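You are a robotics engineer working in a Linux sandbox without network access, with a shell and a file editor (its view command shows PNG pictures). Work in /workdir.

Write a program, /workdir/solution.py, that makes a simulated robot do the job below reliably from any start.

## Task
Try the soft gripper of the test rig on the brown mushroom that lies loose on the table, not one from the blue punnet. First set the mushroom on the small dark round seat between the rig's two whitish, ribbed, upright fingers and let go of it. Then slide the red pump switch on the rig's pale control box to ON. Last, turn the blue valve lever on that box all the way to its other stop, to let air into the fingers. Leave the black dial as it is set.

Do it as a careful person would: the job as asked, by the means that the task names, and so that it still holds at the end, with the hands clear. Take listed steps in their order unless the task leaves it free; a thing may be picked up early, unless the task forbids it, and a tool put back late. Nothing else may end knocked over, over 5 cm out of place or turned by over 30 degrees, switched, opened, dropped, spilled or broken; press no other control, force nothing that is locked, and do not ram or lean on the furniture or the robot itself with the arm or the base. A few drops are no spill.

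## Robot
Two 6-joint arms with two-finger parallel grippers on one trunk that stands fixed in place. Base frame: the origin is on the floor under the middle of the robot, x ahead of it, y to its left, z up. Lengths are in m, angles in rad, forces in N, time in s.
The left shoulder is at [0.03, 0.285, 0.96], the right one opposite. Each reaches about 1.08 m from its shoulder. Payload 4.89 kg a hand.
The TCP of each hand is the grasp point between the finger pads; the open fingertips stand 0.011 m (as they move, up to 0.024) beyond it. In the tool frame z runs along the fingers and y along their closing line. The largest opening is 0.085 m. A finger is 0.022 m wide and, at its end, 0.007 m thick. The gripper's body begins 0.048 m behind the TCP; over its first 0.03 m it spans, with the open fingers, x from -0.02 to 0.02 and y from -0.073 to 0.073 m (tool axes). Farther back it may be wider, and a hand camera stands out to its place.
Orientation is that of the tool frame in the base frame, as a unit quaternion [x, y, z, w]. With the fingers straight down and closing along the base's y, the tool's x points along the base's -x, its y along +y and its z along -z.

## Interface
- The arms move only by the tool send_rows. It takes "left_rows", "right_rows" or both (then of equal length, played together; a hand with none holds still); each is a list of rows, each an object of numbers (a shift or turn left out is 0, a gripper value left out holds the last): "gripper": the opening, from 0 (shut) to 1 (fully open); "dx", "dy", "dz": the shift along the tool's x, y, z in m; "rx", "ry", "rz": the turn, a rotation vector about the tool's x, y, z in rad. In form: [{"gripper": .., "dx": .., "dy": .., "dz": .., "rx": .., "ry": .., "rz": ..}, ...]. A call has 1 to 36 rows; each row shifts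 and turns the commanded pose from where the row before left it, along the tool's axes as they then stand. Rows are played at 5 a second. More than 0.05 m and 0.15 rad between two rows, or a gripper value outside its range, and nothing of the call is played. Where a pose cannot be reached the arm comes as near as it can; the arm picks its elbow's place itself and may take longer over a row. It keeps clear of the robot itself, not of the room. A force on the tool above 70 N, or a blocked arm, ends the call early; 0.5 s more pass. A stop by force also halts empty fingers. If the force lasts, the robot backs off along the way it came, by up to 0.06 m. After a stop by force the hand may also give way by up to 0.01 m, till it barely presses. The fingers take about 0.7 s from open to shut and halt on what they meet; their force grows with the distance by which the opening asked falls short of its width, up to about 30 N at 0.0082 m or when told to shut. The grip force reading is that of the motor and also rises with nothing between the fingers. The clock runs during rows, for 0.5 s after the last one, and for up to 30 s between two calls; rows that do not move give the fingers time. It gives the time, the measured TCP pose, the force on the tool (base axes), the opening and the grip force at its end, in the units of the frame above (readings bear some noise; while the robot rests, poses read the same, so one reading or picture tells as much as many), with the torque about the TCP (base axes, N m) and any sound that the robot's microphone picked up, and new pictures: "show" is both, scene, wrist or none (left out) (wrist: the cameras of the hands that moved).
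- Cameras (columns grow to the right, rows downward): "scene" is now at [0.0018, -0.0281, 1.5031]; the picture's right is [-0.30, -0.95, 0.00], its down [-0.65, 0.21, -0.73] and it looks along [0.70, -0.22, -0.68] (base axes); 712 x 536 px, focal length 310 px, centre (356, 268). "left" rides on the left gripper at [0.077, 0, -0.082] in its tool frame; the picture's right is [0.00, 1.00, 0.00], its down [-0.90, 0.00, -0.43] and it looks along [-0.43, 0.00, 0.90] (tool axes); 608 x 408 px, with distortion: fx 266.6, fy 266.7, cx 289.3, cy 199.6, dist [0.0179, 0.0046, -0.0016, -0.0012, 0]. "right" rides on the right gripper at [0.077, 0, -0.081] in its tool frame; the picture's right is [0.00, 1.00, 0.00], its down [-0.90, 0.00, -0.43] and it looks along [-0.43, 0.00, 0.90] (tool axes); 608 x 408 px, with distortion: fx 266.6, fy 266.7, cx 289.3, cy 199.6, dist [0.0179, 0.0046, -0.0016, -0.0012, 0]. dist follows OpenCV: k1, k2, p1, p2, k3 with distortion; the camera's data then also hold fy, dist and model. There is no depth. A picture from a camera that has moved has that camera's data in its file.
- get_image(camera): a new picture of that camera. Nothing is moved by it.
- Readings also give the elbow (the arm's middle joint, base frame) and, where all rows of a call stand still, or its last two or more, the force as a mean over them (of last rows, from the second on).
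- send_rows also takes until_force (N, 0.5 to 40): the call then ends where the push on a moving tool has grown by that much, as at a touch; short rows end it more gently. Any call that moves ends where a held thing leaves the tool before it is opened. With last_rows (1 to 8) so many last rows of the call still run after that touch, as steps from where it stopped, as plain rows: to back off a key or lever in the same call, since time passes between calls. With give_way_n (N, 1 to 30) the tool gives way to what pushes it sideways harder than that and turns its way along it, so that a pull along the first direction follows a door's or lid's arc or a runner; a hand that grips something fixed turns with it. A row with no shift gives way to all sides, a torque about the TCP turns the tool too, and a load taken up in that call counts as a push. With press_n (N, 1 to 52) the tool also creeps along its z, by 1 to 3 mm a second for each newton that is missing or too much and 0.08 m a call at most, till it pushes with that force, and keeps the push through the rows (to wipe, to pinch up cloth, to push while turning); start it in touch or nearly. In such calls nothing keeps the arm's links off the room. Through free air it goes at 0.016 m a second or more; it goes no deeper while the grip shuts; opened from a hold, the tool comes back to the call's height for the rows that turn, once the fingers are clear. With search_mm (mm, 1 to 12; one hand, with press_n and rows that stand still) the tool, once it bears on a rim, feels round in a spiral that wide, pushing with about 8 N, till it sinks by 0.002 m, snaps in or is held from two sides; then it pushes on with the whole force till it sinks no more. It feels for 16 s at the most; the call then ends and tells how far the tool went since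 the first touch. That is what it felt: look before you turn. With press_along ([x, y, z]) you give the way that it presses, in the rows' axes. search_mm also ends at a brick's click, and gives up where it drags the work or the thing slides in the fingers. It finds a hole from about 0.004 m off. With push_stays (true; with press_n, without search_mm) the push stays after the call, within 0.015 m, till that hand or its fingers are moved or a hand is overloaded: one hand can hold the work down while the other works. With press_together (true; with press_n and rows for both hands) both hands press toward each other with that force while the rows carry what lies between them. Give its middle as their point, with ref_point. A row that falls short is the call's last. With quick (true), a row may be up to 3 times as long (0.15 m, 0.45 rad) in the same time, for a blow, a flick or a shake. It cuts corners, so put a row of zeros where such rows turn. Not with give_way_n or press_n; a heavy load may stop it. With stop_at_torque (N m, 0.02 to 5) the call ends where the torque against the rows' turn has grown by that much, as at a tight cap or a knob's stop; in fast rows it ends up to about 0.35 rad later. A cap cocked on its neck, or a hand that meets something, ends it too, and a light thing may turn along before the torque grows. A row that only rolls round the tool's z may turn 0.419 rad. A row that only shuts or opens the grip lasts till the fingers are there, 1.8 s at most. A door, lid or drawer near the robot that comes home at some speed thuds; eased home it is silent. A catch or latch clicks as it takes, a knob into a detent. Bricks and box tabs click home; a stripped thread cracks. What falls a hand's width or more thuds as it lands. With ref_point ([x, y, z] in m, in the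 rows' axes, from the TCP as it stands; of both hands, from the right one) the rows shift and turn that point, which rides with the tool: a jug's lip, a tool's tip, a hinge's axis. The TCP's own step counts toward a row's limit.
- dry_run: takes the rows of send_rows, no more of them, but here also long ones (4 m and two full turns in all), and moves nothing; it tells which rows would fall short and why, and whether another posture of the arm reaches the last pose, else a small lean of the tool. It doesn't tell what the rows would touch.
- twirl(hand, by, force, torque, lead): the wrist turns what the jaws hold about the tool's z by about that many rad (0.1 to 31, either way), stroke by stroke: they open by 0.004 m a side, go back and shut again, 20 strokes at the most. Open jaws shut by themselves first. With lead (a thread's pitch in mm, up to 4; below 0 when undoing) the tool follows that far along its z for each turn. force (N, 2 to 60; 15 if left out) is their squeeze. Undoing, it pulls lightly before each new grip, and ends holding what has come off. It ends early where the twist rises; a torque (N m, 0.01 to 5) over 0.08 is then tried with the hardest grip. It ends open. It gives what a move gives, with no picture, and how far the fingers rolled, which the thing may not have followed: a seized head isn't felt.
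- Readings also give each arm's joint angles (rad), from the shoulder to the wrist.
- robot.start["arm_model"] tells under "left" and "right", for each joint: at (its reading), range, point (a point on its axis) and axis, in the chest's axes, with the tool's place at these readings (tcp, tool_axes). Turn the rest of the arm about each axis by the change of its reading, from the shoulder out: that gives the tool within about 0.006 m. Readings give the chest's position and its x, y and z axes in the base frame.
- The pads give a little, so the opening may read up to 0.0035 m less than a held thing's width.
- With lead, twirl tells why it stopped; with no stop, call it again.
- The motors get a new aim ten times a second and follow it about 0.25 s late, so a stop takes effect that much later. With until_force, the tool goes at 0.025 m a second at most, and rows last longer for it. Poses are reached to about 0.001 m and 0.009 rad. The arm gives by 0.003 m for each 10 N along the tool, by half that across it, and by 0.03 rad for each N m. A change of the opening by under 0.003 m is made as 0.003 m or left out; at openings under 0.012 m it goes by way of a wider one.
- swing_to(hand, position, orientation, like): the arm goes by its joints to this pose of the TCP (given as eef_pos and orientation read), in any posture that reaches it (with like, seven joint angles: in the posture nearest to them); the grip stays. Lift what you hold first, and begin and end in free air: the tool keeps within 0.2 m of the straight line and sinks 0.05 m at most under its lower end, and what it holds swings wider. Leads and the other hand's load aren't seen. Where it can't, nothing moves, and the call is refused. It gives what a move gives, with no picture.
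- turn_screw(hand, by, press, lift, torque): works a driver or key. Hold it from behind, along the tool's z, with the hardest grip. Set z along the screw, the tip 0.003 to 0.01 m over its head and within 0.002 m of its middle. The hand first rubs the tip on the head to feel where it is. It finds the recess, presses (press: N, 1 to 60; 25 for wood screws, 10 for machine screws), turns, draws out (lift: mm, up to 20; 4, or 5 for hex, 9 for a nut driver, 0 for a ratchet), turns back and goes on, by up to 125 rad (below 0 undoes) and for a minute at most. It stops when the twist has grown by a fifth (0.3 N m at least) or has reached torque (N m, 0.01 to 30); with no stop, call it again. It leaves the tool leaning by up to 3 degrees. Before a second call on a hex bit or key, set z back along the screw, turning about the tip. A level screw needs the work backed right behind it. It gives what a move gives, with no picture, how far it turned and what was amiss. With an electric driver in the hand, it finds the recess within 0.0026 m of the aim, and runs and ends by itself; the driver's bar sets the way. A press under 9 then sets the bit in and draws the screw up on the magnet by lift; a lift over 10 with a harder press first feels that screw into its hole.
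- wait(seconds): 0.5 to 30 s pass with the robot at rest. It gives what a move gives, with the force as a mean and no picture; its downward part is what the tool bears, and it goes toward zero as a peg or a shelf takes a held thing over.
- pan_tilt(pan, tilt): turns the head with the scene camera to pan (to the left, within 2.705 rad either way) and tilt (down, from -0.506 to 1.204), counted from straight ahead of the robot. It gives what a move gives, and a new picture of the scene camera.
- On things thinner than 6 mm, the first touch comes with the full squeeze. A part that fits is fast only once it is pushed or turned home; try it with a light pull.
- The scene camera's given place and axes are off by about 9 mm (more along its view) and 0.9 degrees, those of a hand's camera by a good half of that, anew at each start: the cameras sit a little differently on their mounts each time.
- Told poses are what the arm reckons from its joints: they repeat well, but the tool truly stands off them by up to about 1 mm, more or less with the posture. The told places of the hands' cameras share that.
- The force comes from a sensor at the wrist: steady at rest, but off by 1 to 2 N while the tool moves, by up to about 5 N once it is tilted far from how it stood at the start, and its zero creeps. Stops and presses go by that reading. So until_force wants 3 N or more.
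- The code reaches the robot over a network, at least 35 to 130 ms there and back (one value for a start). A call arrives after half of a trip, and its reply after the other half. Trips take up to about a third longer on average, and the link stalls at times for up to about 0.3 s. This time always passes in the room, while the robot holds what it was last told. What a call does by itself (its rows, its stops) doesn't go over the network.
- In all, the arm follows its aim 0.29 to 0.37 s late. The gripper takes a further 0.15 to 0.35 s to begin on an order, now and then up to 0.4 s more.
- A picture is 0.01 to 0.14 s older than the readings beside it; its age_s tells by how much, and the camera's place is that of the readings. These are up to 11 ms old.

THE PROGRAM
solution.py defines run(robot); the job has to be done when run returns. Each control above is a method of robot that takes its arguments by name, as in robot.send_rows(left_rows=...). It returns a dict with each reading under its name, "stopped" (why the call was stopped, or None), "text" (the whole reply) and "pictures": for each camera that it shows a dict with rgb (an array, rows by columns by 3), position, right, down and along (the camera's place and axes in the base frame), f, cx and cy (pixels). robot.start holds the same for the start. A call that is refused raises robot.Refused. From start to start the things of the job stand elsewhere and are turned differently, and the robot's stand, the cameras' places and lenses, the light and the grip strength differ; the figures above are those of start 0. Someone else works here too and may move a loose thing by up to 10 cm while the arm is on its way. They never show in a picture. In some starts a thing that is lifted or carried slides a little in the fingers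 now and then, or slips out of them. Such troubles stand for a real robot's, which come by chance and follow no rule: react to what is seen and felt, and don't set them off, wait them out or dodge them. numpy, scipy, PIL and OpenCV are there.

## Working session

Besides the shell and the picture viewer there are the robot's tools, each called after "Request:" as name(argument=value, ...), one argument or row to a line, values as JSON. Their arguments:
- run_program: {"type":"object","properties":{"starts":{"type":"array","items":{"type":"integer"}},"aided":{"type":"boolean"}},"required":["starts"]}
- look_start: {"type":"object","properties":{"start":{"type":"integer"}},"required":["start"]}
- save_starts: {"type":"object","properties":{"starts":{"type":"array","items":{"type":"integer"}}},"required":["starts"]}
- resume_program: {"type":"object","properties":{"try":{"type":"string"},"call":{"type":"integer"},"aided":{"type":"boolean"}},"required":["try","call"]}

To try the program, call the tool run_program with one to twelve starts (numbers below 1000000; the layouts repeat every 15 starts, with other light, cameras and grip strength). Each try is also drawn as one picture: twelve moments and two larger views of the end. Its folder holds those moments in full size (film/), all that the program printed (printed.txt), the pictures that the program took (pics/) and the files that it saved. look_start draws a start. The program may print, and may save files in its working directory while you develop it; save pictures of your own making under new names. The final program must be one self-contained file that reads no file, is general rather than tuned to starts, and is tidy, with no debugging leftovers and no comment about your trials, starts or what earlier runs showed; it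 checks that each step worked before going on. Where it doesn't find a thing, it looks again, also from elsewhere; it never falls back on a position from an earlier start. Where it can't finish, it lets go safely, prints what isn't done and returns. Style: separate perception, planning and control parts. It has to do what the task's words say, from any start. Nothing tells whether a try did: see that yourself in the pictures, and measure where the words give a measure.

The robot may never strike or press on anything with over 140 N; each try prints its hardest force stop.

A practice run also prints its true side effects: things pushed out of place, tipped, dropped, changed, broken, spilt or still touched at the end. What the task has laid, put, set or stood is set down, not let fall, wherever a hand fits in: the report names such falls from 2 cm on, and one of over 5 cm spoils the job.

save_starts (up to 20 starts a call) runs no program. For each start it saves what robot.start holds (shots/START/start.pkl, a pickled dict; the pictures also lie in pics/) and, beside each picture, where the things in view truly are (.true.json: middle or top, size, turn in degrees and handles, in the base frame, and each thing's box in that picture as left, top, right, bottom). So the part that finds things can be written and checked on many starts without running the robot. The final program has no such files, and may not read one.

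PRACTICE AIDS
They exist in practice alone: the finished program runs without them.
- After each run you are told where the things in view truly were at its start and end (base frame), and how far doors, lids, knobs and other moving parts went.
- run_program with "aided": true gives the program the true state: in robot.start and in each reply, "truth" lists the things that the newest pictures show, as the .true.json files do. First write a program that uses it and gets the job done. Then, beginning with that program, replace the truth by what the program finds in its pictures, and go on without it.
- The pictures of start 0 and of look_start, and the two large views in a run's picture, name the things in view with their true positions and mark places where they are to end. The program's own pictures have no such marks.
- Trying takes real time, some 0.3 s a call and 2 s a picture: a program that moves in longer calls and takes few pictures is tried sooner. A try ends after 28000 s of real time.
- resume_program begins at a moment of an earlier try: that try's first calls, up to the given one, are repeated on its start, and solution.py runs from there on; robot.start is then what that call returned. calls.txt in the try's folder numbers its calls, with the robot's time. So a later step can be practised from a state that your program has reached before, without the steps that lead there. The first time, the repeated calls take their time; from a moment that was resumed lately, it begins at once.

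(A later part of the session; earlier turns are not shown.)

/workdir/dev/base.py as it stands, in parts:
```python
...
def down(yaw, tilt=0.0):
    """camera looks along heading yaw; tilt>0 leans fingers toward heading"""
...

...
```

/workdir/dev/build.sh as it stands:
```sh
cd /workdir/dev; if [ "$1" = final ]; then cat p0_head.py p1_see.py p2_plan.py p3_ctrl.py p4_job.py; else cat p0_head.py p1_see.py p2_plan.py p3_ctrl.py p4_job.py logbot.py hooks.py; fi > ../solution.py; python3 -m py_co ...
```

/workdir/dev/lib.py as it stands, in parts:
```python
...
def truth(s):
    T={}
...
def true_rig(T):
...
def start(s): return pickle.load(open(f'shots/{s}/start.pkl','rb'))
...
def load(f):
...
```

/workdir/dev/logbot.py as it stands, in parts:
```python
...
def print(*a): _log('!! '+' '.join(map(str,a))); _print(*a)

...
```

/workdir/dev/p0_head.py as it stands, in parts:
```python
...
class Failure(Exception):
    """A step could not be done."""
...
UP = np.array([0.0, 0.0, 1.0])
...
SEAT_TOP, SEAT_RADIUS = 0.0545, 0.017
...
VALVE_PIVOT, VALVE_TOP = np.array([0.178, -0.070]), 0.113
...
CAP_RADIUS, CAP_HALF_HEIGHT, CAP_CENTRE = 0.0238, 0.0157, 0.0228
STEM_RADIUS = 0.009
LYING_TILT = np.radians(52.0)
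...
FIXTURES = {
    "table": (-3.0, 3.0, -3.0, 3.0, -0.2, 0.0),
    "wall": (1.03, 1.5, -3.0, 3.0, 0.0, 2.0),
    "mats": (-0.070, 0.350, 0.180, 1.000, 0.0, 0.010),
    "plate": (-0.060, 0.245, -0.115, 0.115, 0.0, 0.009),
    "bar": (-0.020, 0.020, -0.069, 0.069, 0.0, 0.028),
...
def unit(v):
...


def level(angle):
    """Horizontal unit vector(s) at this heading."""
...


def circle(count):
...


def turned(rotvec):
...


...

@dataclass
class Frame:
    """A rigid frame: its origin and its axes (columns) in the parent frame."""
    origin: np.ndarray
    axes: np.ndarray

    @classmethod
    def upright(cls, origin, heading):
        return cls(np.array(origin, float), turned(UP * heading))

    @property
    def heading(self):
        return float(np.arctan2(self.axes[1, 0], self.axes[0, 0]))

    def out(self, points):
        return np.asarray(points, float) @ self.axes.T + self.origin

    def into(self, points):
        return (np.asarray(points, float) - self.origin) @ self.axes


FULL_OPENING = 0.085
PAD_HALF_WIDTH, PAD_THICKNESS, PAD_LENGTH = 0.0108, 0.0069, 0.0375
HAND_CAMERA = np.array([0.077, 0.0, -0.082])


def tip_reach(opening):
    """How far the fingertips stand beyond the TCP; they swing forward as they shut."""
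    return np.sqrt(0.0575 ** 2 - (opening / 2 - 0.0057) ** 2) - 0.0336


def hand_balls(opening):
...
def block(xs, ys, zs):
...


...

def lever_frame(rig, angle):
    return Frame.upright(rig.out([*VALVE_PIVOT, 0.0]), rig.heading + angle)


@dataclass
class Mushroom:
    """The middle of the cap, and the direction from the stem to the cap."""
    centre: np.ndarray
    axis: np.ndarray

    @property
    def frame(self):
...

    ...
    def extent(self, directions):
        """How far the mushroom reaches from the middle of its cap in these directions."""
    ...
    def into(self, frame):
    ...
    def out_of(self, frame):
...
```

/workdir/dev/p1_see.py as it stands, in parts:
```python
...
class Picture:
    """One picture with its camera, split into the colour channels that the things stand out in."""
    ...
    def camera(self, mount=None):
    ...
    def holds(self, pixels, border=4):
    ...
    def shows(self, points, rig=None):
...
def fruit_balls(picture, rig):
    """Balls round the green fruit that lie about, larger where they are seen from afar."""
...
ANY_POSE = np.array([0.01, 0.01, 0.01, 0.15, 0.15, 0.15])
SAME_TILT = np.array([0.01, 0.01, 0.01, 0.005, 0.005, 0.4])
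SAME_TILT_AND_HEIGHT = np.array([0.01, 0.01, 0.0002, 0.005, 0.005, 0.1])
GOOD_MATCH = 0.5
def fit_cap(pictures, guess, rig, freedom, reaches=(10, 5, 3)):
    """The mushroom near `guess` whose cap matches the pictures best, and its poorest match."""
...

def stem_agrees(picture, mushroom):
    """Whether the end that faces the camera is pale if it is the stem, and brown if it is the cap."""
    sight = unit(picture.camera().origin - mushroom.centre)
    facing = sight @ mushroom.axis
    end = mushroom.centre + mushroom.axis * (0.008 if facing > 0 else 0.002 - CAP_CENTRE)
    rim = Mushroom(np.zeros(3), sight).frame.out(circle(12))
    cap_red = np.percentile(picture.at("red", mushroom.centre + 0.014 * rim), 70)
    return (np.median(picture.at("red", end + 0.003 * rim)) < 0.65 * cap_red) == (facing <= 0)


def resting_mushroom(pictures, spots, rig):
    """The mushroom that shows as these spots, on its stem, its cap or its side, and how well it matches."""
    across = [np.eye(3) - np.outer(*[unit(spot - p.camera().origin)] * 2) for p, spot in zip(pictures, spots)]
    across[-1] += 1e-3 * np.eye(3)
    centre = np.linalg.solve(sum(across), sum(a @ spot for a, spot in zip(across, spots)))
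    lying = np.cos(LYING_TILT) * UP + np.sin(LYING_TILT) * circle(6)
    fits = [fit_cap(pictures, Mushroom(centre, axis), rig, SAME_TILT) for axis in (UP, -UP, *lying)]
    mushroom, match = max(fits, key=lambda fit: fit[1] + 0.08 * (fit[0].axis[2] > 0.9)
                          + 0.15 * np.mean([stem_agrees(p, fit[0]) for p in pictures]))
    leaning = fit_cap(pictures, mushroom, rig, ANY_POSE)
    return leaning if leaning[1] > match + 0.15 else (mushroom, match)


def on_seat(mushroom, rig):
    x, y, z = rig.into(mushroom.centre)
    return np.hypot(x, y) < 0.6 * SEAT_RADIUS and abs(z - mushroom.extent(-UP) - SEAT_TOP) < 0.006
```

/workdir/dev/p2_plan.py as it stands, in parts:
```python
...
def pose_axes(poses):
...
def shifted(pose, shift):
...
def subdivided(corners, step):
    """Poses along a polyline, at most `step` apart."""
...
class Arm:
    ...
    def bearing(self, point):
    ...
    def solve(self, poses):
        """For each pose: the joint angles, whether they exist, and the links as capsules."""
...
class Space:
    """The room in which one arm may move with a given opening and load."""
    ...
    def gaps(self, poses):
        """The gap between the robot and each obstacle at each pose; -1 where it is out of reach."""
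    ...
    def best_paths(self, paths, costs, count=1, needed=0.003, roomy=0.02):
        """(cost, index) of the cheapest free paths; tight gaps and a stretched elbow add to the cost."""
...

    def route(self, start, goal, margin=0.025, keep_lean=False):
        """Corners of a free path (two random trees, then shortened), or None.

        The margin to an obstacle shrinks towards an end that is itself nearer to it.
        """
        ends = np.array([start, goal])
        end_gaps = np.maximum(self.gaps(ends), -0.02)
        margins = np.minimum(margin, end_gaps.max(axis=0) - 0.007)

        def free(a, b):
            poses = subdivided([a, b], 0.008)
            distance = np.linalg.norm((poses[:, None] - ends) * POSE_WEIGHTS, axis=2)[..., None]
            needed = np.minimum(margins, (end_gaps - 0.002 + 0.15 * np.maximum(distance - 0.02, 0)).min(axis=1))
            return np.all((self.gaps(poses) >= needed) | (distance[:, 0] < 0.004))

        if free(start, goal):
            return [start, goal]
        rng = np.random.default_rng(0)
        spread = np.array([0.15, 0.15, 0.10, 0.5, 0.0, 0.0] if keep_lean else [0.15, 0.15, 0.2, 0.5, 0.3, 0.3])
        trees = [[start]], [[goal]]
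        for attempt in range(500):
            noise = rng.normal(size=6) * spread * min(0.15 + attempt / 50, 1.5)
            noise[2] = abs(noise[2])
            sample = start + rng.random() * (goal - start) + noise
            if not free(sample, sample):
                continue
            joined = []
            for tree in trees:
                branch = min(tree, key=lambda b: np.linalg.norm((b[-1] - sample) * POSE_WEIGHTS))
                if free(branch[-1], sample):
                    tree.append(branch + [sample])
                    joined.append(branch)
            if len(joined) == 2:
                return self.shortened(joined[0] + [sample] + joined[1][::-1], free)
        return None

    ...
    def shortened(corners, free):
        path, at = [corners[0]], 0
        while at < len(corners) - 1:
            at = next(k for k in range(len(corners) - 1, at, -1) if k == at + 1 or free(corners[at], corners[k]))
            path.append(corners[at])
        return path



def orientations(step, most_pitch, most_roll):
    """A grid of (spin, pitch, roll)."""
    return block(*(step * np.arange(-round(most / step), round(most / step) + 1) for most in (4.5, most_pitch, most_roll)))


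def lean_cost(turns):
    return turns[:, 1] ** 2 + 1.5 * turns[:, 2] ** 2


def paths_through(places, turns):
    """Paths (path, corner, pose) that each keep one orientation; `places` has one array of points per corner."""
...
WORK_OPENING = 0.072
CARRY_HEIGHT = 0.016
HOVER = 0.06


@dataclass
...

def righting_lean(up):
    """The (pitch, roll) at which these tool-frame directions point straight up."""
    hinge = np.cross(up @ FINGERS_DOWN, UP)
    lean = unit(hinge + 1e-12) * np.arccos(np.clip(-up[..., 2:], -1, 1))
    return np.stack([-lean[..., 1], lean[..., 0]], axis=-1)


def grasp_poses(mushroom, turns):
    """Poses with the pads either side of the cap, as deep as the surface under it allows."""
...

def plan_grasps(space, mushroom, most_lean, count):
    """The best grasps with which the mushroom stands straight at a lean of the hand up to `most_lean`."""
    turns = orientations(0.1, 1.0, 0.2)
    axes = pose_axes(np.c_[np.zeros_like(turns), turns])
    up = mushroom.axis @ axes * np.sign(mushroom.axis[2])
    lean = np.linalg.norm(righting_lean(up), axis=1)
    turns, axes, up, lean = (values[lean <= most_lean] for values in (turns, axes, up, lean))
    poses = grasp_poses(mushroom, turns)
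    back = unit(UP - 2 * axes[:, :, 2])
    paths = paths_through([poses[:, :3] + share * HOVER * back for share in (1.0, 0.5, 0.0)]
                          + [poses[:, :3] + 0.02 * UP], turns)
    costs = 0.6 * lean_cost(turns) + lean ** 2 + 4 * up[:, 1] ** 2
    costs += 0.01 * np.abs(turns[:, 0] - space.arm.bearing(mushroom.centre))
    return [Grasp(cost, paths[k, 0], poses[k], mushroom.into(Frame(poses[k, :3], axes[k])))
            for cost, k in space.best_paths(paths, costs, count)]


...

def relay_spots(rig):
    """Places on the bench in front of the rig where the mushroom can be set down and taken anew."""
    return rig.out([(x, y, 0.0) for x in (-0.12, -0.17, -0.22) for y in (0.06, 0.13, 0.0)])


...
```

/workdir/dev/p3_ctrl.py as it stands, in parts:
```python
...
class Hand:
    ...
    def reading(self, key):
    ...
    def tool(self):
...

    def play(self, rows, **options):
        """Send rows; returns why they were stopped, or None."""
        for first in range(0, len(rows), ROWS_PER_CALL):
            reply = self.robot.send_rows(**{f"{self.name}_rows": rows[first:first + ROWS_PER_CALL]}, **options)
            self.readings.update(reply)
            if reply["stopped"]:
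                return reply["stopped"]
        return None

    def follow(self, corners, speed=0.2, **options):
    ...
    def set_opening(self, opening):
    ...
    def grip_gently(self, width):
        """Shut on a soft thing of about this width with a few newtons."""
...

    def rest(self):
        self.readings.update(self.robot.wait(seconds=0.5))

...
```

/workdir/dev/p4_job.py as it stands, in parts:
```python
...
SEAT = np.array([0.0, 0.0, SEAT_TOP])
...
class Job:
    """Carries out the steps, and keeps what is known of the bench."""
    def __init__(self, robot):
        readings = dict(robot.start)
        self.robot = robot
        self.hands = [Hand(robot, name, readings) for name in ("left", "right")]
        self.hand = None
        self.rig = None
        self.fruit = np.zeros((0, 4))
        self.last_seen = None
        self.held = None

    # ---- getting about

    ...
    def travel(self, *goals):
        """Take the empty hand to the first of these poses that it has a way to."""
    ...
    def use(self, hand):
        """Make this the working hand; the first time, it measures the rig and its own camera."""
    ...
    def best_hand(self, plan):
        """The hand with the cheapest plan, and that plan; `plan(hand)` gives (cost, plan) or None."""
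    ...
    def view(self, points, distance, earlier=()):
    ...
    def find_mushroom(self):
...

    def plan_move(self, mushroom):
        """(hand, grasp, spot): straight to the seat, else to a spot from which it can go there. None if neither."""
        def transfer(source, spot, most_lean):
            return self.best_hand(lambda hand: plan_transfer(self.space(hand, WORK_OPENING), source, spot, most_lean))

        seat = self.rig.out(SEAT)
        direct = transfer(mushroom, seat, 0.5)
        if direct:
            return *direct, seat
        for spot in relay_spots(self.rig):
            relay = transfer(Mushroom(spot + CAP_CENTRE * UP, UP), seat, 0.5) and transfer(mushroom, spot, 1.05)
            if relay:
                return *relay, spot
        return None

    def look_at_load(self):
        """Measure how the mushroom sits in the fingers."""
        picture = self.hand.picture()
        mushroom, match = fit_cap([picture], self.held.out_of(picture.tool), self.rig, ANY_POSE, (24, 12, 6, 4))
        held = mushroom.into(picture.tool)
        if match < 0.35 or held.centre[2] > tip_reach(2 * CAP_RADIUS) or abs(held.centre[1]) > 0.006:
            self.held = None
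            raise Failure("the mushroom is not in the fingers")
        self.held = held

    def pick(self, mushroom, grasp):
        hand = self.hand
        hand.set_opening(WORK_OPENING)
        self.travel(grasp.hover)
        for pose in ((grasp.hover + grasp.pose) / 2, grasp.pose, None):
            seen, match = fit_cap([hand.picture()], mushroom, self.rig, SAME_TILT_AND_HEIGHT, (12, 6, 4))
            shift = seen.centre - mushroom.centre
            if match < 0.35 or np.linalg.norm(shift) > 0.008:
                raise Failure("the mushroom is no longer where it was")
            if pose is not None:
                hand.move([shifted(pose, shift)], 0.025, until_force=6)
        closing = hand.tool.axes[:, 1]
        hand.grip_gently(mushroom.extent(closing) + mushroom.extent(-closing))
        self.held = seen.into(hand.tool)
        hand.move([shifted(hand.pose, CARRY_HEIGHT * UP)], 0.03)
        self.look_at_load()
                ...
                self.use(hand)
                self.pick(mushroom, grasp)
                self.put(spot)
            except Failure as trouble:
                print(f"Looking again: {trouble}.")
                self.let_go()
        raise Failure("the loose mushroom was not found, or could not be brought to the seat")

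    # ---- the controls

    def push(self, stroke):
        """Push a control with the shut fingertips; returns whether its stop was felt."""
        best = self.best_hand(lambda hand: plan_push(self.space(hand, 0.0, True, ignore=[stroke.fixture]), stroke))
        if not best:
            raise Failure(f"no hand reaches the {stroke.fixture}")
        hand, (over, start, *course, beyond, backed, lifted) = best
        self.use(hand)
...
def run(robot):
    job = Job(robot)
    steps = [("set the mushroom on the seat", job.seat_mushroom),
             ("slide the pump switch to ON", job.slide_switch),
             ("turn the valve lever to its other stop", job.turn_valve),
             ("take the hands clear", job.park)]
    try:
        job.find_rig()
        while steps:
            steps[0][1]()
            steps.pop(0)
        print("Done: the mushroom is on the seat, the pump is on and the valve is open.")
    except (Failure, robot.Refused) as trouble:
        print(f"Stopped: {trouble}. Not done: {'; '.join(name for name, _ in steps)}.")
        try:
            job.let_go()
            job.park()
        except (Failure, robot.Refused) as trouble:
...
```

```bash
cd /workdir; cp -r dev /tmp/dev_backup1; cat > /tmp/ed.py <<'E'
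import re
def sub(f,a,b):
    s=open(f).read(); assert s.count(a)==1,(f,a[:60],s.count(a)); open(f,'w').write(s.replace(a,b))
def between(f,a,b,new):
    s=open(f).read(); i=s.index(a); j=s.index(b,i) if b else len(s); open(f,'w').write(s[:i]+new+s[j:])
P0,P1,P2,P3,P4=['/workdir/dev/'+n+'.py' for n in('p0_head','p1_see','p2_plan','p3_ctrl','p4_job')]
E
cp /tmp/ed.py dev/ed.py
cat > /tmp/e1.py <<'E'
exec(open('/workdir/dev/ed.py').read())
sub(P0,'''def lever_frame(rig, angle):
    return Frame.upright(rig.out([*VALVE_PIVOT, 0.0]), rig.heading + angle)
''','''def lever_frame(rig, angle):
    return Frame.upright(rig.out([*VALVE_PIVOT, 0.0]), rig.heading + angle)


def ground_under(point, rig, margin=0.0):
    """The height over the table of the nearest fixture under a point."""
    x, y, z = rig.into(point)
    return max([z1 for x0, x1, y0, y1, _, z1 in FIXTURES.values()
                if x0 - margin < x < x1 + margin and y0 - margin < y < y1 + margin and z1 < z], default=0.0)
''')
between(P1,'def stem_agrees',None,'''def resting_mushroom(pictures, spots, rig):
    """The mushroom that shows as these spots, on its stem, its side or its cap, and how well it matches."""
    across = [np.eye(3) - np.outer(*[unit(spot - p.camera().origin)] * 2) for p, spot in zip(pictures, spots)]
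    across[-1] += 1e-3 * np.eye(3)
    centre = np.linalg.solve(sum(across), sum(a @ spot for a, spot in zip(across, spots)))
    lying = np.cos(LYING_TILT) * UP + np.sin(LYING_TILT) * circle(6)
    fits = [fit_cap(pictures, Mushroom(centre, axis), rig, SAME_TILT) for axis in (UP, *lying)]
    mushroom, match = max(fits, key=lambda fit: fit[1] + 0.08 * fit[0].stands)
    leaning = fit_cap(pictures, mushroom, rig, ANY_POSE)
    if leaning[1] > match + 0.15:
        mushroom, match = leaning
    height = rig.into(mushroom.centre)[2] - ground_under(mushroom.centre, rig)
    if mushroom.stands and height < (CAP_HALF_HEIGHT + CAP_CENTRE) / 2:
        mushroom.axis = -mushroom.axis
    return mushroom, match


def cap_in_view(picture, mushroom, rig):
    return picture.shows(mushroom.frame.out(CAP_RADIUS * circle(12)), rig).mean() > 0.4


def on_seat(mushroom, rig):
    x, y, z = rig.into(mushroom.centre)
    return np.hypot(x, y) < 0.6 * SEAT_RADIUS and CAP_HALF_HEIGHT - 0.005 < z - SEAT_TOP < CAP_CENTRE + 0.005
''')
sub(P0,'''    @property
    def tilt(self):
        return float(np.arccos(np.clip(self.axis[2], -1, 1)))
''','''    @property
    def stands(self):
        return abs(self.axis[2]) > 0.9
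''')
# planning
between(P2,'    def route(self','        """Corners','''    def route(self, start, goal, margin, spread=(0.15, 0.15, 0.2, 0.5, 0.3, 0.3)):
''')
sub(P2,'''        """Corners of a free path (two random trees, then shortened), or None.

        The margin to an obstacle shrinks towards an end that is itself nearer to it.
''','''        """Corners of a free path (two random trees, then pulled taut), or None.

        The margin to an obstacle shrinks towards an end that is itself nearer to it.
        `spread` tells how far the path may stray from the straight line.
''')
sub(P2,'''        spread = np.array([0.15, 0.15, 0.10, 0.5, 0.0, 0.0] if keep_lean else [0.15, 0.15, 0.2, 0.5, 0.3, 0.3])
''','')
sub(P2,'''                return self.shortened(joined[0] + [sample] + joined[1][::-1], free)
''','''                path = self.shortened(joined[0] + [sample] + joined[1][::-1], free)
                for _ in range(2):
                    path = self.shortened(subdivided(path[::-1], 0.04), free)
                return path
''')
between(P2,'''        return path



def orientations''','def lean_cost','''        return path


def orientations(step, most_pitch, most_roll):
    """A grid of (spin, pitch, roll)."""
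    counts = [round(most / step) for most in (4.5, most_pitch, most_roll)]
    return step * block(*(range(-count, count + 1) for count in counts))


''')
between(P2,'''@dataclass
class Grasp''','def righting_lean','''@dataclass
class Load:
    """The mushroom in the tool frame, and the direction that has to point up when it is set down."""
    mushroom: Mushroom
    up: np.ndarray

    def balls(self):
        cap = self.mushroom.frame.out((CAP_RADIUS - CAP_HALF_HEIGHT) * circle(6))
        stem = self.mushroom.centre + (STEM_RADIUS - CAP_CENTRE) * self.mushroom.axis
        return np.vstack([np.c_[cap, np.full(6, CAP_HALF_HEIGHT)], np.r_[stem, STEM_RADIUS]])

    def moved(self, shift, turn):
        rotation = turned(turn)
        return Load(Mushroom(self.mushroom.centre + shift, rotation @ self.mushroom.axis), rotation @ self.up)


@dataclass
class Grasp:
    """The poses over and round the mushroom, and what the hand then holds."""
    cost: float
    hover: np.ndarray
    pose: np.ndarray
    load: Load


def way_back(axes):
    """The direction in which the open hand draws back from the mushroom."""
    return unit(UP - 2 * axes[..., 2])


''')
between(P2,'def plan_grasps','def relay_spots','''def plan_grasps(space, mushroom, new_up, most_lean, count):
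    """The best grasps with which a lean of the hand up to `most_lean` turns the direction `new_up` upwards."""
    turns = orientations(0.1, 1.0, 0.2)
    axes = pose_axes(np.c_[np.zeros_like(turns), turns])
    up = new_up @ axes
    lean = np.linalg.norm(righting_lean(up), axis=1)
    usable = (lean <= most_lean) & (np.abs(axes[:, :, 1] @ mushroom.axis) < 0.6)
    turns, axes, up, lean = (values[usable] for values in (turns, axes, up, lean))
    poses = grasp_poses(mushroom, turns)
    paths = paths_through([poses[:, :3] + share * HOVER * way_back(axes) for share in (1.0, 0.5, 0.0)]
                          + [poses[:, :3] + 0.02 * UP], turns)
    costs = 0.6 * lean_cost(turns) + lean ** 2 + 4 * (axes[:, :, 1] @ mushroom.axis) ** 2
    costs += 0.01 * np.abs(turns[:, 0] - space.arm.bearing(mushroom.centre))
    return [Grasp(cost, paths[k, 0], poses[k], Load(mushroom.into(Frame(poses[k, :3], axes[k])), up[k]))
            for cost, k in space.best_paths(paths, costs, count)]


def plan_put(space, load, spot, spin, spins=np.arange(-4.5, 4.5, 0.075)):
    """(cost, pose) for setting the load on a spot and drawing the open hand back, or None."""
    turns = np.c_[spins, np.tile(righting_lean(load.up), (len(spins), 1))]
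    axes = pose_axes(np.c_[np.zeros_like(turns), turns])
    places = spot + load.mushroom.extent(-load.up) * UP - axes @ load.mushroom.centre
    paths = paths_through([places + share * HOVER * way_back(axes) for share in (0.0, 0.25, 0.5, 1.0)]
                          + [places + CARRY_HEIGHT * UP], turns)
    found = space.best_paths(paths, 0.02 * np.abs(spins - spin))
    return (found[0][0], paths[found[0][1], 0]) if found else None


def plan_landing(space, load, spot, pose):
    """The pose near `pose` that sets the load on a spot as straight as the room allows, or None."""
    up_now = UP @ pose_axes(pose)
    for share in (0.0, 0.5, 1.0):
        up = unit(load.up + share * (up_now - load.up))
        found = plan_put(space, Load(load.mushroom, up), spot, pose[3], pose[3] + np.linspace(-0.15, 0.15, 5))
        if found and up @ load.up > np.cos(SAFE_TILT):
            return found[1]
    return None


def plan_transfer(space, mushroom, new_up, spot, most_lean):
    """(cost, grasp) for setting the mushroom on a spot with the direction `new_up` upwards, or None."""
    options = []
    for grasp in plan_grasps(space, mushroom, new_up, most_lean, 16):
        put = plan_put(space, grasp.load, spot, grasp.pose[3])
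        if put:
            options.append((grasp.cost + put[0], grasp))
    return min(options, key=lambda option: option[0], default=None)


def plan_carry(space, start, goal):
    """A path that keeps the load low over the bench, and climbs only in front of a raised end, or None."""
    climb = goal[2] - start[2]
    if climb < -0.03:
        path = plan_carry(space, goal, start)
        return path and path[::-1]
    ways = level(space.rig.heading + np.pi + np.array([0.0, -0.3, 0.3, -0.6, -0.9])) if climb > 0.03 else []
    entries = [[shifted(goal, foot * way - climb * UP), shifted(goal, 0.6 * foot * way), goal]
               for foot in (0.10, 0.13) for way in ways]
    entries = [entry for entry in entries if space.gaps(subdivided(entry, 0.008)).min() > 0.003]
    for entry, rise in itertools.product(entries[:1] + [[goal]], (0.0, 0.1)):
        path = space.route(start, entry[0], 0.016, spread=(0.1, 0.1, rise, 0.5, 0.0, 0.0))
        if path:
            return path + entry[1:]
    return None


''')
sub(P2,'HOVER = 0.06\n','HOVER = 0.06\nSAFE_TILT = np.radians(12.0)\n')
sub(P3,'''    def play(self''','''    @property
    def grips(self):
        return self.reading("grip_force") > 0.8

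    def play(self''')
sub(P3,'''    def rest(self):''','''    def draw_back(self):
        self.follow([shifted(self.pose, HOVER * way_back(self.tool.axes))], 0.06)

    def rest(self):''')
sub(P4,"        self.held = None\n\n    # ---- getting","        self.load = None\n        self.load_seen = None\n\n    # ---- getting")
between(P4,'    def plan_move(self','    # ---- the controls','''    def plan_move(self, mushroom):
        """(hand, grasp, spot): straight to the seat, else to a spot from which it can go there. None if neither."""
        def transfer(*move):
            return self.best_hand(lambda hand: plan_transfer(self.space(hand, WORK_OPENING), *move))

        seat, straight = self.rig.out(SEAT), mushroom.axis * np.sign(mushroom.axis[2])
        direct = transfer(mushroom, straight, seat, 0.5)
        if direct:
            return *direct, seat
        for new_up, spot in itertools.product((straight, UP), relay_spots(self.rig)):
            onward = transfer(Mushroom(spot + CAP_CENTRE * UP, UP), UP, seat, 0.5)
            relay = onward and transfer(mushroom, new_up, spot, 1.05)
            if relay:
                return *relay, spot
        return None

    def pick(self, mushroom, grasp):
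        hand = self.hand
        hand.set_opening(WORK_OPENING)
        self.travel(grasp.hover)
        shift = np.zeros(3)
        for pose in ((grasp.hover + grasp.pose) / 2, grasp.pose, None):
            picture = hand.picture()
            if cap_in_view(picture, mushroom, self.rig):
                seen, match = fit_cap([picture], mushroom, self.rig, SAME_TILT_AND_HEIGHT, (12, 6, 4))
                shift = seen.centre - mushroom.centre
                if match < 0.35 or np.linalg.norm(shift) > 0.008:
                    raise Failure("the mushroom is no longer where it was")
            if pose is not None:
                hand.move([shifted(pose, shift)], 0.025, until_force=6)
        closing = hand.tool.axes[:, 1]
        hand.grip_gently(mushroom.extent(closing) + mushroom.extent(-closing))
        off_plan = hand.tool.into(mushroom.centre + shift) - grasp.load.mushroom.centre
        self.load, self.load_seen = grasp.load.moved(off_plan * [1, 0, 1], np.zeros(3)), None
        self.look_at_load()
        hand.move([shifted(hand.pose, CARRY_HEIGHT * UP)], 0.03)
        if not hand.grips:
            raise Failure("the mushroom has stayed behind")

    def look_at_load(self):
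        """Note if the mushroom has slid or turned in the fingers since it was first seen there."""
        picture = self.hand.picture()
        before = self.load_seen or self.load.mushroom
        mushroom, match = fit_cap([picture], before.out_of(picture.tool), self.rig, ANY_POSE, (24, 12, 6, 4))
        if match < GOOD_MATCH or not cap_in_view(picture, mushroom, self.rig):
            return
        seen = mushroom.into(picture.tool)
        if self.load_seen:
            shift, turn = seen.centre - before.centre, np.cross(before.axis, seen.axis)
            self.load = self.load.moved(shift * (np.linalg.norm(shift) > 0.0055), turn * (np.linalg.norm(turn) > 0.1))
        self.load_seen = seen

    def put(self, spot):
        hand = self.hand
        room = self.space(hand, WORK_OPENING)
        found = plan_put(room, self.load, spot, hand.pose[3])
        if not found:
            raise Failure("there is no room to set the mushroom down")
        space = self.space(hand, hand.opening, load=self.load.balls())
        hand.move(plan_carry(space, hand.pose, shifted(found[1], CARRY_HEIGHT * UP)), 0.1)
        self.look_at_load()
        landing = plan_landing(room, self.load, spot, hand.pose)
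        if not hand.grips or landing is None:
            raise Failure("the mushroom has slipped in the fingers")
        hand.move([shifted(landing, max(hand.pose[2] - landing[2], 0.006) * UP)], 0.02)
        self.set_down(landing)

    def set_down(self, landing):
        """Lower the load till it touches, open the fingers and draw them back."""
        hand = self.hand
        for _ in range(3):
            if not hand.grips:
                break
            hand.follow([shifted(landing, -0.003 * UP)], 0.005, until_force=3)
            if hand.pose[2] < landing[2] + 0.004:
                break
        self.load, self.last_seen = None, hand.tool.out(self.load.mushroom.centre)
        hand.set_opening(hand.opening + 0.008)
        hand.set_opening(WORK_OPENING)
        hand.draw_back()

    def let_go(self):
        """After trouble: set what is still held on the table, and bring the hand up into free air."""
        hand = self.hand
        if not self.load:
            if hand and self.rig.into(hand.tool.origin)[2] < 0.15:
                hand.draw_back()
            return
        self.look_at_load()
        for spot in relay_spots(self.rig)[:4]:
            if hand.grips and ground_under(hand.tool.origin, self.rig, CAP_RADIUS) > 0:
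                try:
                    return self.put(spot)
                except Failure:
                    self.look_at_load()
        mushroom = self.load.mushroom.out_of(hand.tool)
        height = self.rig.into(mushroom.centre)[2] - mushroom.extent(-UP) - ground_under(mushroom.centre, self.rig)
        self.set_down(shifted(hand.pose, -max(height, 0.0) * UP))

    def seat_mushroom(self):
        for _ in range(16):
            try:
                mushroom = self.find_mushroom()
                if not mushroom:
                    break
                seated = on_seat(mushroom, self.rig)
                if seated and mushroom.stands:
                    return
                move = self.plan_move(mushroom)
                if not move and seated:
                    return
                if not move:
                    raise Failure("no hand can take the mushroom where it lies")
                hand, grasp, spot = move
                self.use(hand)
                self.pick(mushroom, grasp)
                self.put(spot)
            except Failure as trouble:
                print(f"Looking again: {trouble}.")
                self.let_go()
        raise Failure("the loose mushroom was not found, or could not be brought to the seat")

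''')
E
python3 /tmp/e1.py && sh dev/build.sh; cat dev/t10.py
```

```text
1463 ../solution.py
exec(open('dev/lib.py').read())
for s in range(15):
    T=truth(s); rig=true_rig(T); st=start(s); m=Mushroom(np.r_[T['brown mushroom']['centre'][:2],0.8245],UP)
    o=f'{s:2d}'
    for h in('left','right'):
        arm=Arm(h,st); sp=Space(arm,rig,[],WORK_OPENING); t=time.time()
        d=plan_transfer(sp,m,rig.out([0,0,SEAT_TOP]),0.5); k='D'
        if not d: d=plan_transfer(sp,m,relay_spots(rig)[0],1.05); k='R'
        o+=f' | {h[0]} '+(f'{k} {d[0]:.2f} {d[1].pose[3:].round(2)}' if d else '-')
        for stroke in (switch_stroke(0.0),valve_stroke(VALVE_VENT)):
            p=plan_push(Space(arm,rig,[],0.0,ignore=[stroke.fixture]),stroke)
            o+=f' {stroke.fixture[0]}:'+(f'{p[0]:.2f} {p[1][0,3:].round(2)}' if p else '-')
        o+=f' {time.time()-t:.1f}s'
    print(o)
```

```bash
cd /workdir; cat > /tmp/e2.py <<'E'
exec(open('/workdir/dev/ed.py').read())
sub(P4,'''    # ---- the controls
''','''    def check_seated(self):
        pictures = []
        while len(pictures) < 3:
            pictures.append(self.view(self.last_seen + 0.02 * circle(4), 0.21, pictures))
            mushroom, match = fit_cap(pictures[-1:], Mushroom(self.last_seen, UP), self.rig, SAME_TILT_AND_HEIGHT)
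            if match > 0.3 and on_seat(mushroom, self.rig):
                return
        raise Failure("the mushroom is no longer seen on the seat")

    # ---- the controls
''')
sub(P4,'''             ("take the hands clear"''','''             ("have the mushroom stay on the seat", job.check_seated),
             ("take the hands clear"''')
E
python3 /tmp/e2.py; sh dev/build.sh
cat > dev/t12.py <<'E'
exec(open('dev/lib.py').read())
class R: pass
rng=np.random.default_rng(int(sys.argv[1]))
for s in range(int(sys.argv[2]),15,2):
    T=truth(s); rig=true_rig(T); r=R(); r.start=start(s); job=Job(r); job.rig=rig
    job.space=lambda hand,opening,avoid=False,**o: Space(hand.arm,rig,job.fruit,opening,**o)
    pic=Picture(r.start['pictures']['scene']); job.fruit=fruit_balls(pic,rig)[:1]; job.fruit[:,3]=0.042
    c0=np.array(T['brown mushroom']['centre'])
    for k in range(6):
        if k==0: c=c0.copy(); ax=UP
        elif k==1: c=c0+level(rng.uniform(0,7))*rng.uniform(.05,.1); ax=UP
        else:
            u=min(rng.uniform(0,1.5),1); c=c0+(rig.out([-.13,0.02,0])-c0)*u+rng.normal(size=3)*0.015
            ax=-UP if k==2 else np.cos(LYING_TILT)*UP+np.sin(LYING_TILT)*level(rng.uniform(0,7))
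        m=Mushroom(c,ax); m.centre[2]=0.8+m.extent(-UP)
        if len(job.fruit) and np.linalg.norm(job.fruit[0,:3]-c)<0.07: continue
        t=time.time(); mv=job.plan_move(m); o=f'{s:2d} {k} at {rig.into(c)[:2].round(2)} '
        if mv:
            hand,g,spot=mv; put=plan_put(job.space(hand,WORK_OPENING),g.load,spot,g.pose[3])[1]
            p=plan_carry(job.space(hand,0.045,load=g.load.balls()),shifted(g.pose,CARRY_HEIGHT*UP),shifted(put,CARRY_HEIGHT*UP))
            o+=f"{hand.name[0]} {'seat ' if spot[2]>0.83 else 'relay'} res {np.degrees(np.arccos(min(1,abs(g.load.up@g.load.mushroom.axis)))):.0f} g{g.pose[3:].round(1)} p{put[3:].round(1)} "
            o+=str([(rig.into(Frame(q[:3],pose_axes(q)).out(g.load.mushroom.centre))*100).round().astype(int).tolist() for q in p[1:-1]]) if p else 'NO CARRY'
        else: o+='NO MOVE'
        print(o,f'{time.time()-t:.0f}s',flush=True)
E
(OMP_NUM_THREADS=1 python3 dev/t12.py 1 0 > /tmp/o0 2>&1 &  OMP_NUM_THREADS=1 python3 dev/t12.py 2 1 > /tmp/o1 2>&1; wait); cat /tmp/o0 /tmp/o1
```

```text
1473 ../solution.py
 0 0 at [-0.17  0.09] r seat  res 0 g[0.1 0.3 0.1] p[-0.9  0.3  0.1] [[-10, 3, 4], [-6, 2, 9]] 1s
 0 1 at [-0.08  0.06] r seat  res 0 g[-2.2 -0.1 -0.1] p[-0.9 -0.1 -0.1] [[-10, 0, 4], [-6, 0, 9]] 1s
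 0 2 at [-0.16  0.05] r seat  res 0 g[0.4 0.2 0. ] p[-0.7  0.2  0. ] [[-10, 0, 3], [-6, 0, 9]] 1s
 0 3 at [-0.14  0.02] r seat  res 0 g[-1.3 -0.7  0. ] p[-1.   0.2  0.2] [[-10, 0, 4], [-6, 0, 9]] 0s
 0 4 at [-0.13  0.03] r seat  res 0 g[ 3.  -0.5 -0.1] p[2.3 0.4 0.1] [[-10, -3, 4], [-6, -2, 9]] 1s
 0 5 at [-0.15  0.08] r seat  res 0 g[-1.3 -0.7  0.1] p[-1.   0.2  0.3] [[-10, 3, 3], [-6, 2, 9]] 0s
 2 0 at [-0.21 -0.06] l seat  res 0 g[-1.4  0.   0. ] p[-1.4 -0.   0. ] [[-10, 0, 4], [-6, 0, 9]] 2s
 2 1 at [-0.23  0.01] l seat  res 0 g[-1.4  0.   0. ] p[-1.4 -0.   0. ] [[-10, 0, 4], [-6, 0, 9]] 2s
 2 2 at [-0.17 -0.01] l seat  res 0 g[-1.2  0.   0. ] p[-1.4 -0.   0. ] [[-10, 0, 3], [-6, 0, 9]] 1s
 2 3 at [-0.17 -0.02] l relay res 0 g[-1.7 -0.1  0.2] p[-1.4  0.8 -0. ] [] 3s
 2 4 at [-0.1   0.03] l seat  res 0 g[0.5 0.7 0. ] p[ 1.5 -0.2 -0. ] [[-10, 0, 3], [-6, 0, 9]] 1s
 2 5 at [-0.15 -0.  ] l seat  res 0 g[-2.4 -0.5  0.1] p[-1.9  0.4  0.3] [[-10, 0, 4], [-6, 0, 9]] 1s
 4 0 at [-0.19  0.03] r seat  res 0 g[0.2 0.3 0.1] p[-0.9  0.3  0.1] [[-10, 3, 4], [-6, 2, 9]] 1s
 4 1 at [-0.23 -0.05] r seat  res 0 g[-2.  -0.4  0.1] p[-0.7 -0.4  0.1] [[-10, -3, 4], [-6, -2, 9]] 1s
 4 2 at [-0.14  0.02] r seat  res 0 g[0.  0.2 0. ] p[-0.7  0.2  0. ] [[-10, 0, 3], [-6, 0, 9]] 1s
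 4 3 at [-0.14  0.03] r seat  res 0 g[ 2.   0.7 -0.1] p[ 2.3 -0.2 -0.5] [[-11, 2, 3], [-10, 3, 4], [-6, 2, 9]] 0s
 4 4 at [-0.17  0.05] r relay res 0 g[ 3.1 -0.1 -0.2] p[-1.3 -1.  -0. ] [[12, -5, 23], [6, -3, 22], [-6, 7, 15], [-7, 10, 10]] 3s
 4 5 at [-0.14  0.02] r seat  res 0 g[-1.2 -0.7  0.1] p[-0.8  0.2  0. ] [[-10, 0, 3], [-6, 0, 9]] 1s
 6 0 at [-0.23  0.19] r seat  res 0 g[0.2 0.4 0.1] p[-0.9  0.4  0.1] [[14, 0, 24]] 2s
 6 1 at [-0.25  0.25] r relay res 0 g[ 0.4  0.6 -0.1] p[ 2.   0.6 -0.1] [] 2s
 6 2 at [-0.21  0.13] r seat  res 0 g[0.3 0.3 0. ] p[-0.7  0.3  0. ] [[-10, 3, 3], [-6, 2, 9]] 1s
 6 3 at [-0.22  0.17] r seat  res 0 g[ 1.1  0.6 -0.1] p[ 2.4 -0.3  0. ] [[-10, 3, 4], [-6, 2, 9]] 1s
 6 4 at [-0.23  0.2 ] r relay res 52 g[0.  0.4 0.1] p[1.2 0.4 0.1] [] 11s
 6 5 at [-0.14  0.03] r seat  res 0 g[-0.7 -0.5  0.1] p[-1.   0.4  0.3] [[-1, 0, 19]] 2s
 8 0 at [-0.13  0.41] r seat  res 0 g[0.1 0.3 0.1] p[-0.9  0.3  0.1] [[-10, 3, 4], [-6, 2, 9]] 1s
 8 1 at [-0.21  0.44] r relay res 0 g[0.2 0.7 0.1] p[2.2 0.7 0.1] [] 2s
 8 2 at [-0.13  0.31] r seat  res 0 g[0.3 0.1 0. ] p[-0.7  0.1  0. ] [[-10, 0, 3], [-6, 0, 9]] 1s
 8 3 at [-0.13  0.31] r seat  res 0 g[ 0.   0.6 -0.1] p[-0.7 -0.3  0.1] [[-10, 0, 4], [-6, 0, 9]] 1s
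 8 4 at [-0.13  0.35] r seat  res 0 g[1.3 0.6 0.1] p[ 2.3 -0.3 -0. ] [[-10, 3, 4], [-6, 2, 9]] 1s
 8 5 at [-0.14  0.17] r seat  res 0 g[-0.7  0.6  0. ] p[-0.7 -0.3  0. ] [[-10, 0, 4], [-6, 0, 9]] 1s
10 0 at [-0.32  0.66] l seat  res 0 g[ 0.4 -0.2  0. ] p[ 1.6 -0.2  0. ] [[-10, 0, 4], [-6, 0, 9]] 1s
10 1 at [-0.37  0.62] l seat  res 0 g[ 0.6 -0.3  0.1] p[ 1.7 -0.3  0.1] [[-10, 0, 4], [-6, 0, 9]] 1s
10 2 at [-0.1   0.02] l seat  res 0 g[-0.3  0.   0. ] p[-1.4 -0.   0. ] [[-10, 0, 3], [-6, 0, 9]] 1s
10 3 at [-0.25  0.42] r seat  res 0 g[ 2.5 -0.4 -0.1] p[-1.6  0.5  0. ] [[-1, 1, 20]] 3s
10 4 at [-0.19  0.24] l seat  res 0 g[-0.4 -0.7  0. ] p[-1.6  0.2 -0. ] [[-10, 0, 3], [-6, 0, 9]] 1s
10 5 at [-0.17  0.03] l seat  res 0 g[ 0.8 -0.6  0. ] p[-1.6  0.3 -0. ] [[-10, 0, 4], [-6, 0, 9]] 1s
12 0 at [-0.19  0.43] l seat  res 0 g[-1.  0.  0.] p[-1.4 -0.   0. ] [[-10, 0, 4], [-6, 0, 9]] 1s
12 1 at [-0.18  0.49] l seat  res 0 g[-0.9  0.   0. ] p[-1.4 -0.   0. ] [[-10, 0, 4], [-6, 0, 9]] 1s
12 2 at [-0.17  0.23] l seat  res 0 g[-0.7  0.1  0. ] p[-1.6  0.1  0. ] [[-10, 0, 3], [-6, 0, 9]] 1s
12 3 at [-0.13  0.02] l seat  res 0 g[ 0.3 -0.4  0.1] p[-1.5  0.5 -0.1] [[-10, -3, 4], [-6, -2, 9]] 1s
12 4 at [-0.13  0.  ] l seat  res 0 g[ 1.5 -0.6  0. ] p[-1.6  0.3 -0. ] [[-10, 0, 4], [-6, 0, 9]] 1s
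12 5 at [-0.18  0.36] l seat  res 0 g[-0.9 -0.7  0. ] p[-1.6  0.2 -0. ] [[-10, 0, 3], [-6, 0, 9]] 1s
14 0 at [-0.32  0.12] l seat  res 0 g[-1.4  0.   0. ] p[-1.4 -0.   0. ] [[-10, 0, 4], [-6, 0, 9]] 1s
14 1 at [-0.37  0.09] l seat  res 0 g[-1.4  0.   0. ] p[-1.4 -0.   0. ] [[-10, 0, 4], [-6, 0, 9]] 1s
14 2 at [-0.12  0.01] l seat  res 0 g[-0.8  0.   0. ] p[-1.4 -0.   0. ] [[-10, 0, 3], [-6, 0, 9]] 1s
14 3 at [-0.25  0.09] l seat  res 0 g[-1.6  0.6  0. ] p[-1.6 -0.3 -0.1] [[-10, 3, 4], [-6, 2, 9]] 1s
14 4 at [-0.13 -0.01] l relay res 0 g[-1.6 -0.1 -0.2] p[-1.4  0.8  0. ] [] 3s
14 5 at [-0.18  0.05] l seat  res 0 g[-1.7  0.7  0. ] p[-1.6 -0.2  0. ] [[-10, 0, 3], [-6, 0, 9]] 1s
 1 0 at [-0.33  0.29] l seat  res 0 g[-1.1 -0.1  0. ] p[-1.6 -0.1  0. ] [[-10, 0, 4], [-6, 0, 9]] 1s
 1 1 at [-0.34  0.35] l seat  res 0 g[-0.6 -0.1  0. ] p[-1.6 -0.1  0. ] [[-10, 0, 4], [-6, 0, 9]] 1s
 1 2 at [-0.17  0.05] l seat  res 0 g[-1.2  0.   0. ] p[-1.4 -0.   0. ] [[-10, 0, 3], [-6, 0, 9]] 2s
 1 3 at [-0.26  0.22] l seat  res 0 g[0.8 0.6 0. ] p[ 1.6 -0.3  0. ] [[-10, 0, 4], [-6, 0, 9]] 1s
 1 4 at [-0.29  0.21] l seat  res 0 g[1.3 0.6 0. ] p[ 1.6 -0.3  0. ] [[-10, 0, 4], [-6, 0, 9]] 1s
 1 5 at [-0.14  0.02] l seat  res 0 g[-0.9  0.5  0.1] p[ 1.5 -0.4 -0.1] [[-10, 0, 4], [-6, 0, 9]] 1s
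 3 0 at [-0.27  0.41] l seat  res 0 g[0.6 0.  0. ] p[ 0.7 -0.   0. ] [[-10, 0, 4], [-6, 0, 9]] 1s
 3 1 at [-0.3   0.32] l seat  res 0 g[0.5 0.  0. ] p[ 0.7 -0.   0. ] [[-10, 0, 4], [-6, 0, 9]] 1s
 3 2 at [-0.15  0.02] l seat  res 0 g[-0.4  0.   0. ] p[ 0.7 -0.   0. ] [[-10, 0, 3], [-6, 0, 9]] 1s
 3 3 at [-0.13 -0.01] l seat  res 0 g[-0.3 -0.5 -0.1] p[-2.5  0.4  0.1] [[-10, 0, 4], [-6, 0, 9]] 1s
 3 4 at [-0.12  0.03] l seat  res 0 g[-3.3 -0.7  0. ] p[-2.4  0.1  0.5] [[-10, 0, 4], [-6, 0, 9]] 0s
 3 5 at [-0.15  0.05] l seat  res 0 g[1.  0.4 0.2] p[ 0.8 -0.5  0. ] [[-10, -3, 4], [-6, -2, 9]] 1s
 5 0 at [-0.29  0.48] l seat  res 0 g[0.7 0.  0. ] p[ 0.7 -0.   0. ] [[-29, 37, 4], [-10, 0, 4], [-6, 0, 9]] 1s
 5 1 at [-0.22  0.5 ] l seat  res 0 g[0.7 0.  0. ] p[ 0.7 -0.   0. ] [[-33, 44, 4], [-10, 0, 4], [-6, 0, 9]] 1s
 5 2 at [-0.12  0.03] l seat  res 0 g[-0.4  0.   0. ] p[ 0.7 -0.   0. ] [[-10, 0, 3], [-6, 0, 9]] 1s
 5 3 at [-0.27  0.43] l seat  res 0 g[2.4 0.4 0.2] p[ 0.7 -0.3 -0.4] [[-29, 36, 4], [-10, 0, 4], [-6, 0, 9]] 0s
 5 4 at [-0.14  0.03] l seat  res 0 g[-0.9 -0.5  0.1] p[-2.4  0.4  0.1] [[-10, 0, 4], [-6, 0, 9]] 1s
 5 5 at [-0.21  0.2 ] l seat  res 0 g[-2.1 -0.6  0. ] p[-2.4  0.3  0. ] [[-10, 0, 4], [-6, 0, 9]] 1s
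 7 0 at [-0.18  0.29] l seat  res 0 g[-1.3  0.   0. ] p[-1.4 -0.   0. ] [[-10, 0, 4], [-6, 0, 9]] 1s
 7 1 at [-0.14  0.32] l seat  res 0 g[-1.2  0.   0. ] p[-1.4 -0.   0. ] [[-10, 0, 4], [-6, 0, 9]] 1s
 7 2 at [-0.15 -0.  ] l seat  res 0 g[-1.   0.1  0. ] p[-1.6  0.1  0. ] [[-10, 0, 3], [-6, 0, 9]] 2s
 7 3 at [-0.13  0.06] l seat  res 0 g[-2.2 -0.6  0.1] p[-1.6  0.3  0. ] [[-10, 0, 4], [-6, 0, 9]] 1s
 7 4 at [-0.13  0.02] l relay res 0 g[1.6 0.2 0.1] p[ 1.7 -0.7  0. ] [] 3s
 7 5 at [-0.13  0.06] l seat  res 0 g[-0.7 -0.5  0.1] p[-1.6  0.4  0. ] [[-10, 0, 4], [-6, 0, 9]] 1s
 9 0 at [-0.31  0.35] l seat  res 0 g[-0.5 -0.1  0. ] p[-1.6 -0.1  0. ] [[-10, 0, 4], [-6, 0, 9]] 1s
 9 1 at [-0.25  0.36] l seat  res 0 g[-1.  -0.1  0. ] p[-1.6 -0.1  0. ] [[-10, 0, 4], [-6, 0, 9]] 1s
 9 2 at [-0.32  0.35] l seat  res 0 g[-0.6 -0.2  0. ] p[-1.6 -0.2  0. ] [[-10, 0, 3], [-6, 0, 9]] 1s
 9 3 at [-0.17  0.12] l seat  res 0 g[-0.4  0.4 -0.1] p[ 1.7 -0.5  0.1] [[-10, -3, 4], [-6, -2, 9]] 1s
 9 4 at [-0.17  0.08] l seat  res 0 g[-3.  -0.5  0.1] p[-1.5  0.4 -0.1] [[-10, -3, 4], [-6, -2, 9]] 1s
 9 5 at [-0.25  0.2 ] l seat  res 0 g[-2.7  0.6  0. ] p[-1.6 -0.3 -0. ] [[-10, 3, 4], [-6, 2, 9]] 1s
11 0 at [-0.33  0.33] l seat  res 0 g[-0.7 -0.2  0. ] p[-1.6 -0.2  0. ] [[-10, 0, 4], [-6, 0, 9]] 1s
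11 1 at [-0.27  0.36] l seat  res 0 g[-0.4 -0.1  0. ] p[-1.6 -0.1  0. ] [[-24, 24, 4], [-10, 0, 4], [-6, 0, 9]] 1s
11 2 at [-0.17  0.1 ] l seat  res 0 g[-1.2  0.   0. ] p[-1.4 -0.   0. ] [[-10, 0, 3], [-6, 0, 9]] 2s
11 3 at [-0.21  0.12] l seat  res 0 g[-0.7 -0.7  0. ] p[-1.6  0.2 -0. ] [[-10, 0, 3], [-6, 0, 9]] 1s
11 4 at [-0.33  0.33] l seat  res 0 g[-1.5  0.6 -0.1] p[ 1.4 -0.3 -0.2] [[-10, 0, 4], [-6, 0, 9]] 1s
11 5 at [-0.14  0.04] l seat  res 0 g[-0.7 -0.5 -0.1] p[-1.6  0.4  0.1] [[-10, 0, 4], [-6, 0, 9]] 1s
13 0 at [-0.25  0.25] r relay res 0 g[-2.4 -0.8  0.1] p[-1.3 -0.8  0.1] [] 2s
13 1 at [-0.16  0.25] r seat  res 0 g[0.4 0.4 0.1] p[2.3 0.4 0.1] [[-10, 0, 4], [-6, 0, 9]] 1s
13 2 at [-0.16  0.1 ] r seat  res 0 g[0.4 0.2 0. ] p[-0.7  0.2  0. ] [[-13, 7, 3], [-10, 0, 3], [-6, 0, 9]] 1s
13 3 at [-0.15  0.08] r seat  res 0 g[-0.7  0.5  0. ] p[-0.4 -0.4  0.3] [[-6, 3, 16], [6, 0, 15]] 1s
13 4 at [-0.23  0.21] r relay res 52 g[-2.  -0.7  0.1] p[-1.3 -0.7  0.1] [] 13s
13 5 at [-0.2   0.16] r relay res 52 g[0.5 0.4 0.1] p[1.2 0.4 0.1] [] 12s
```

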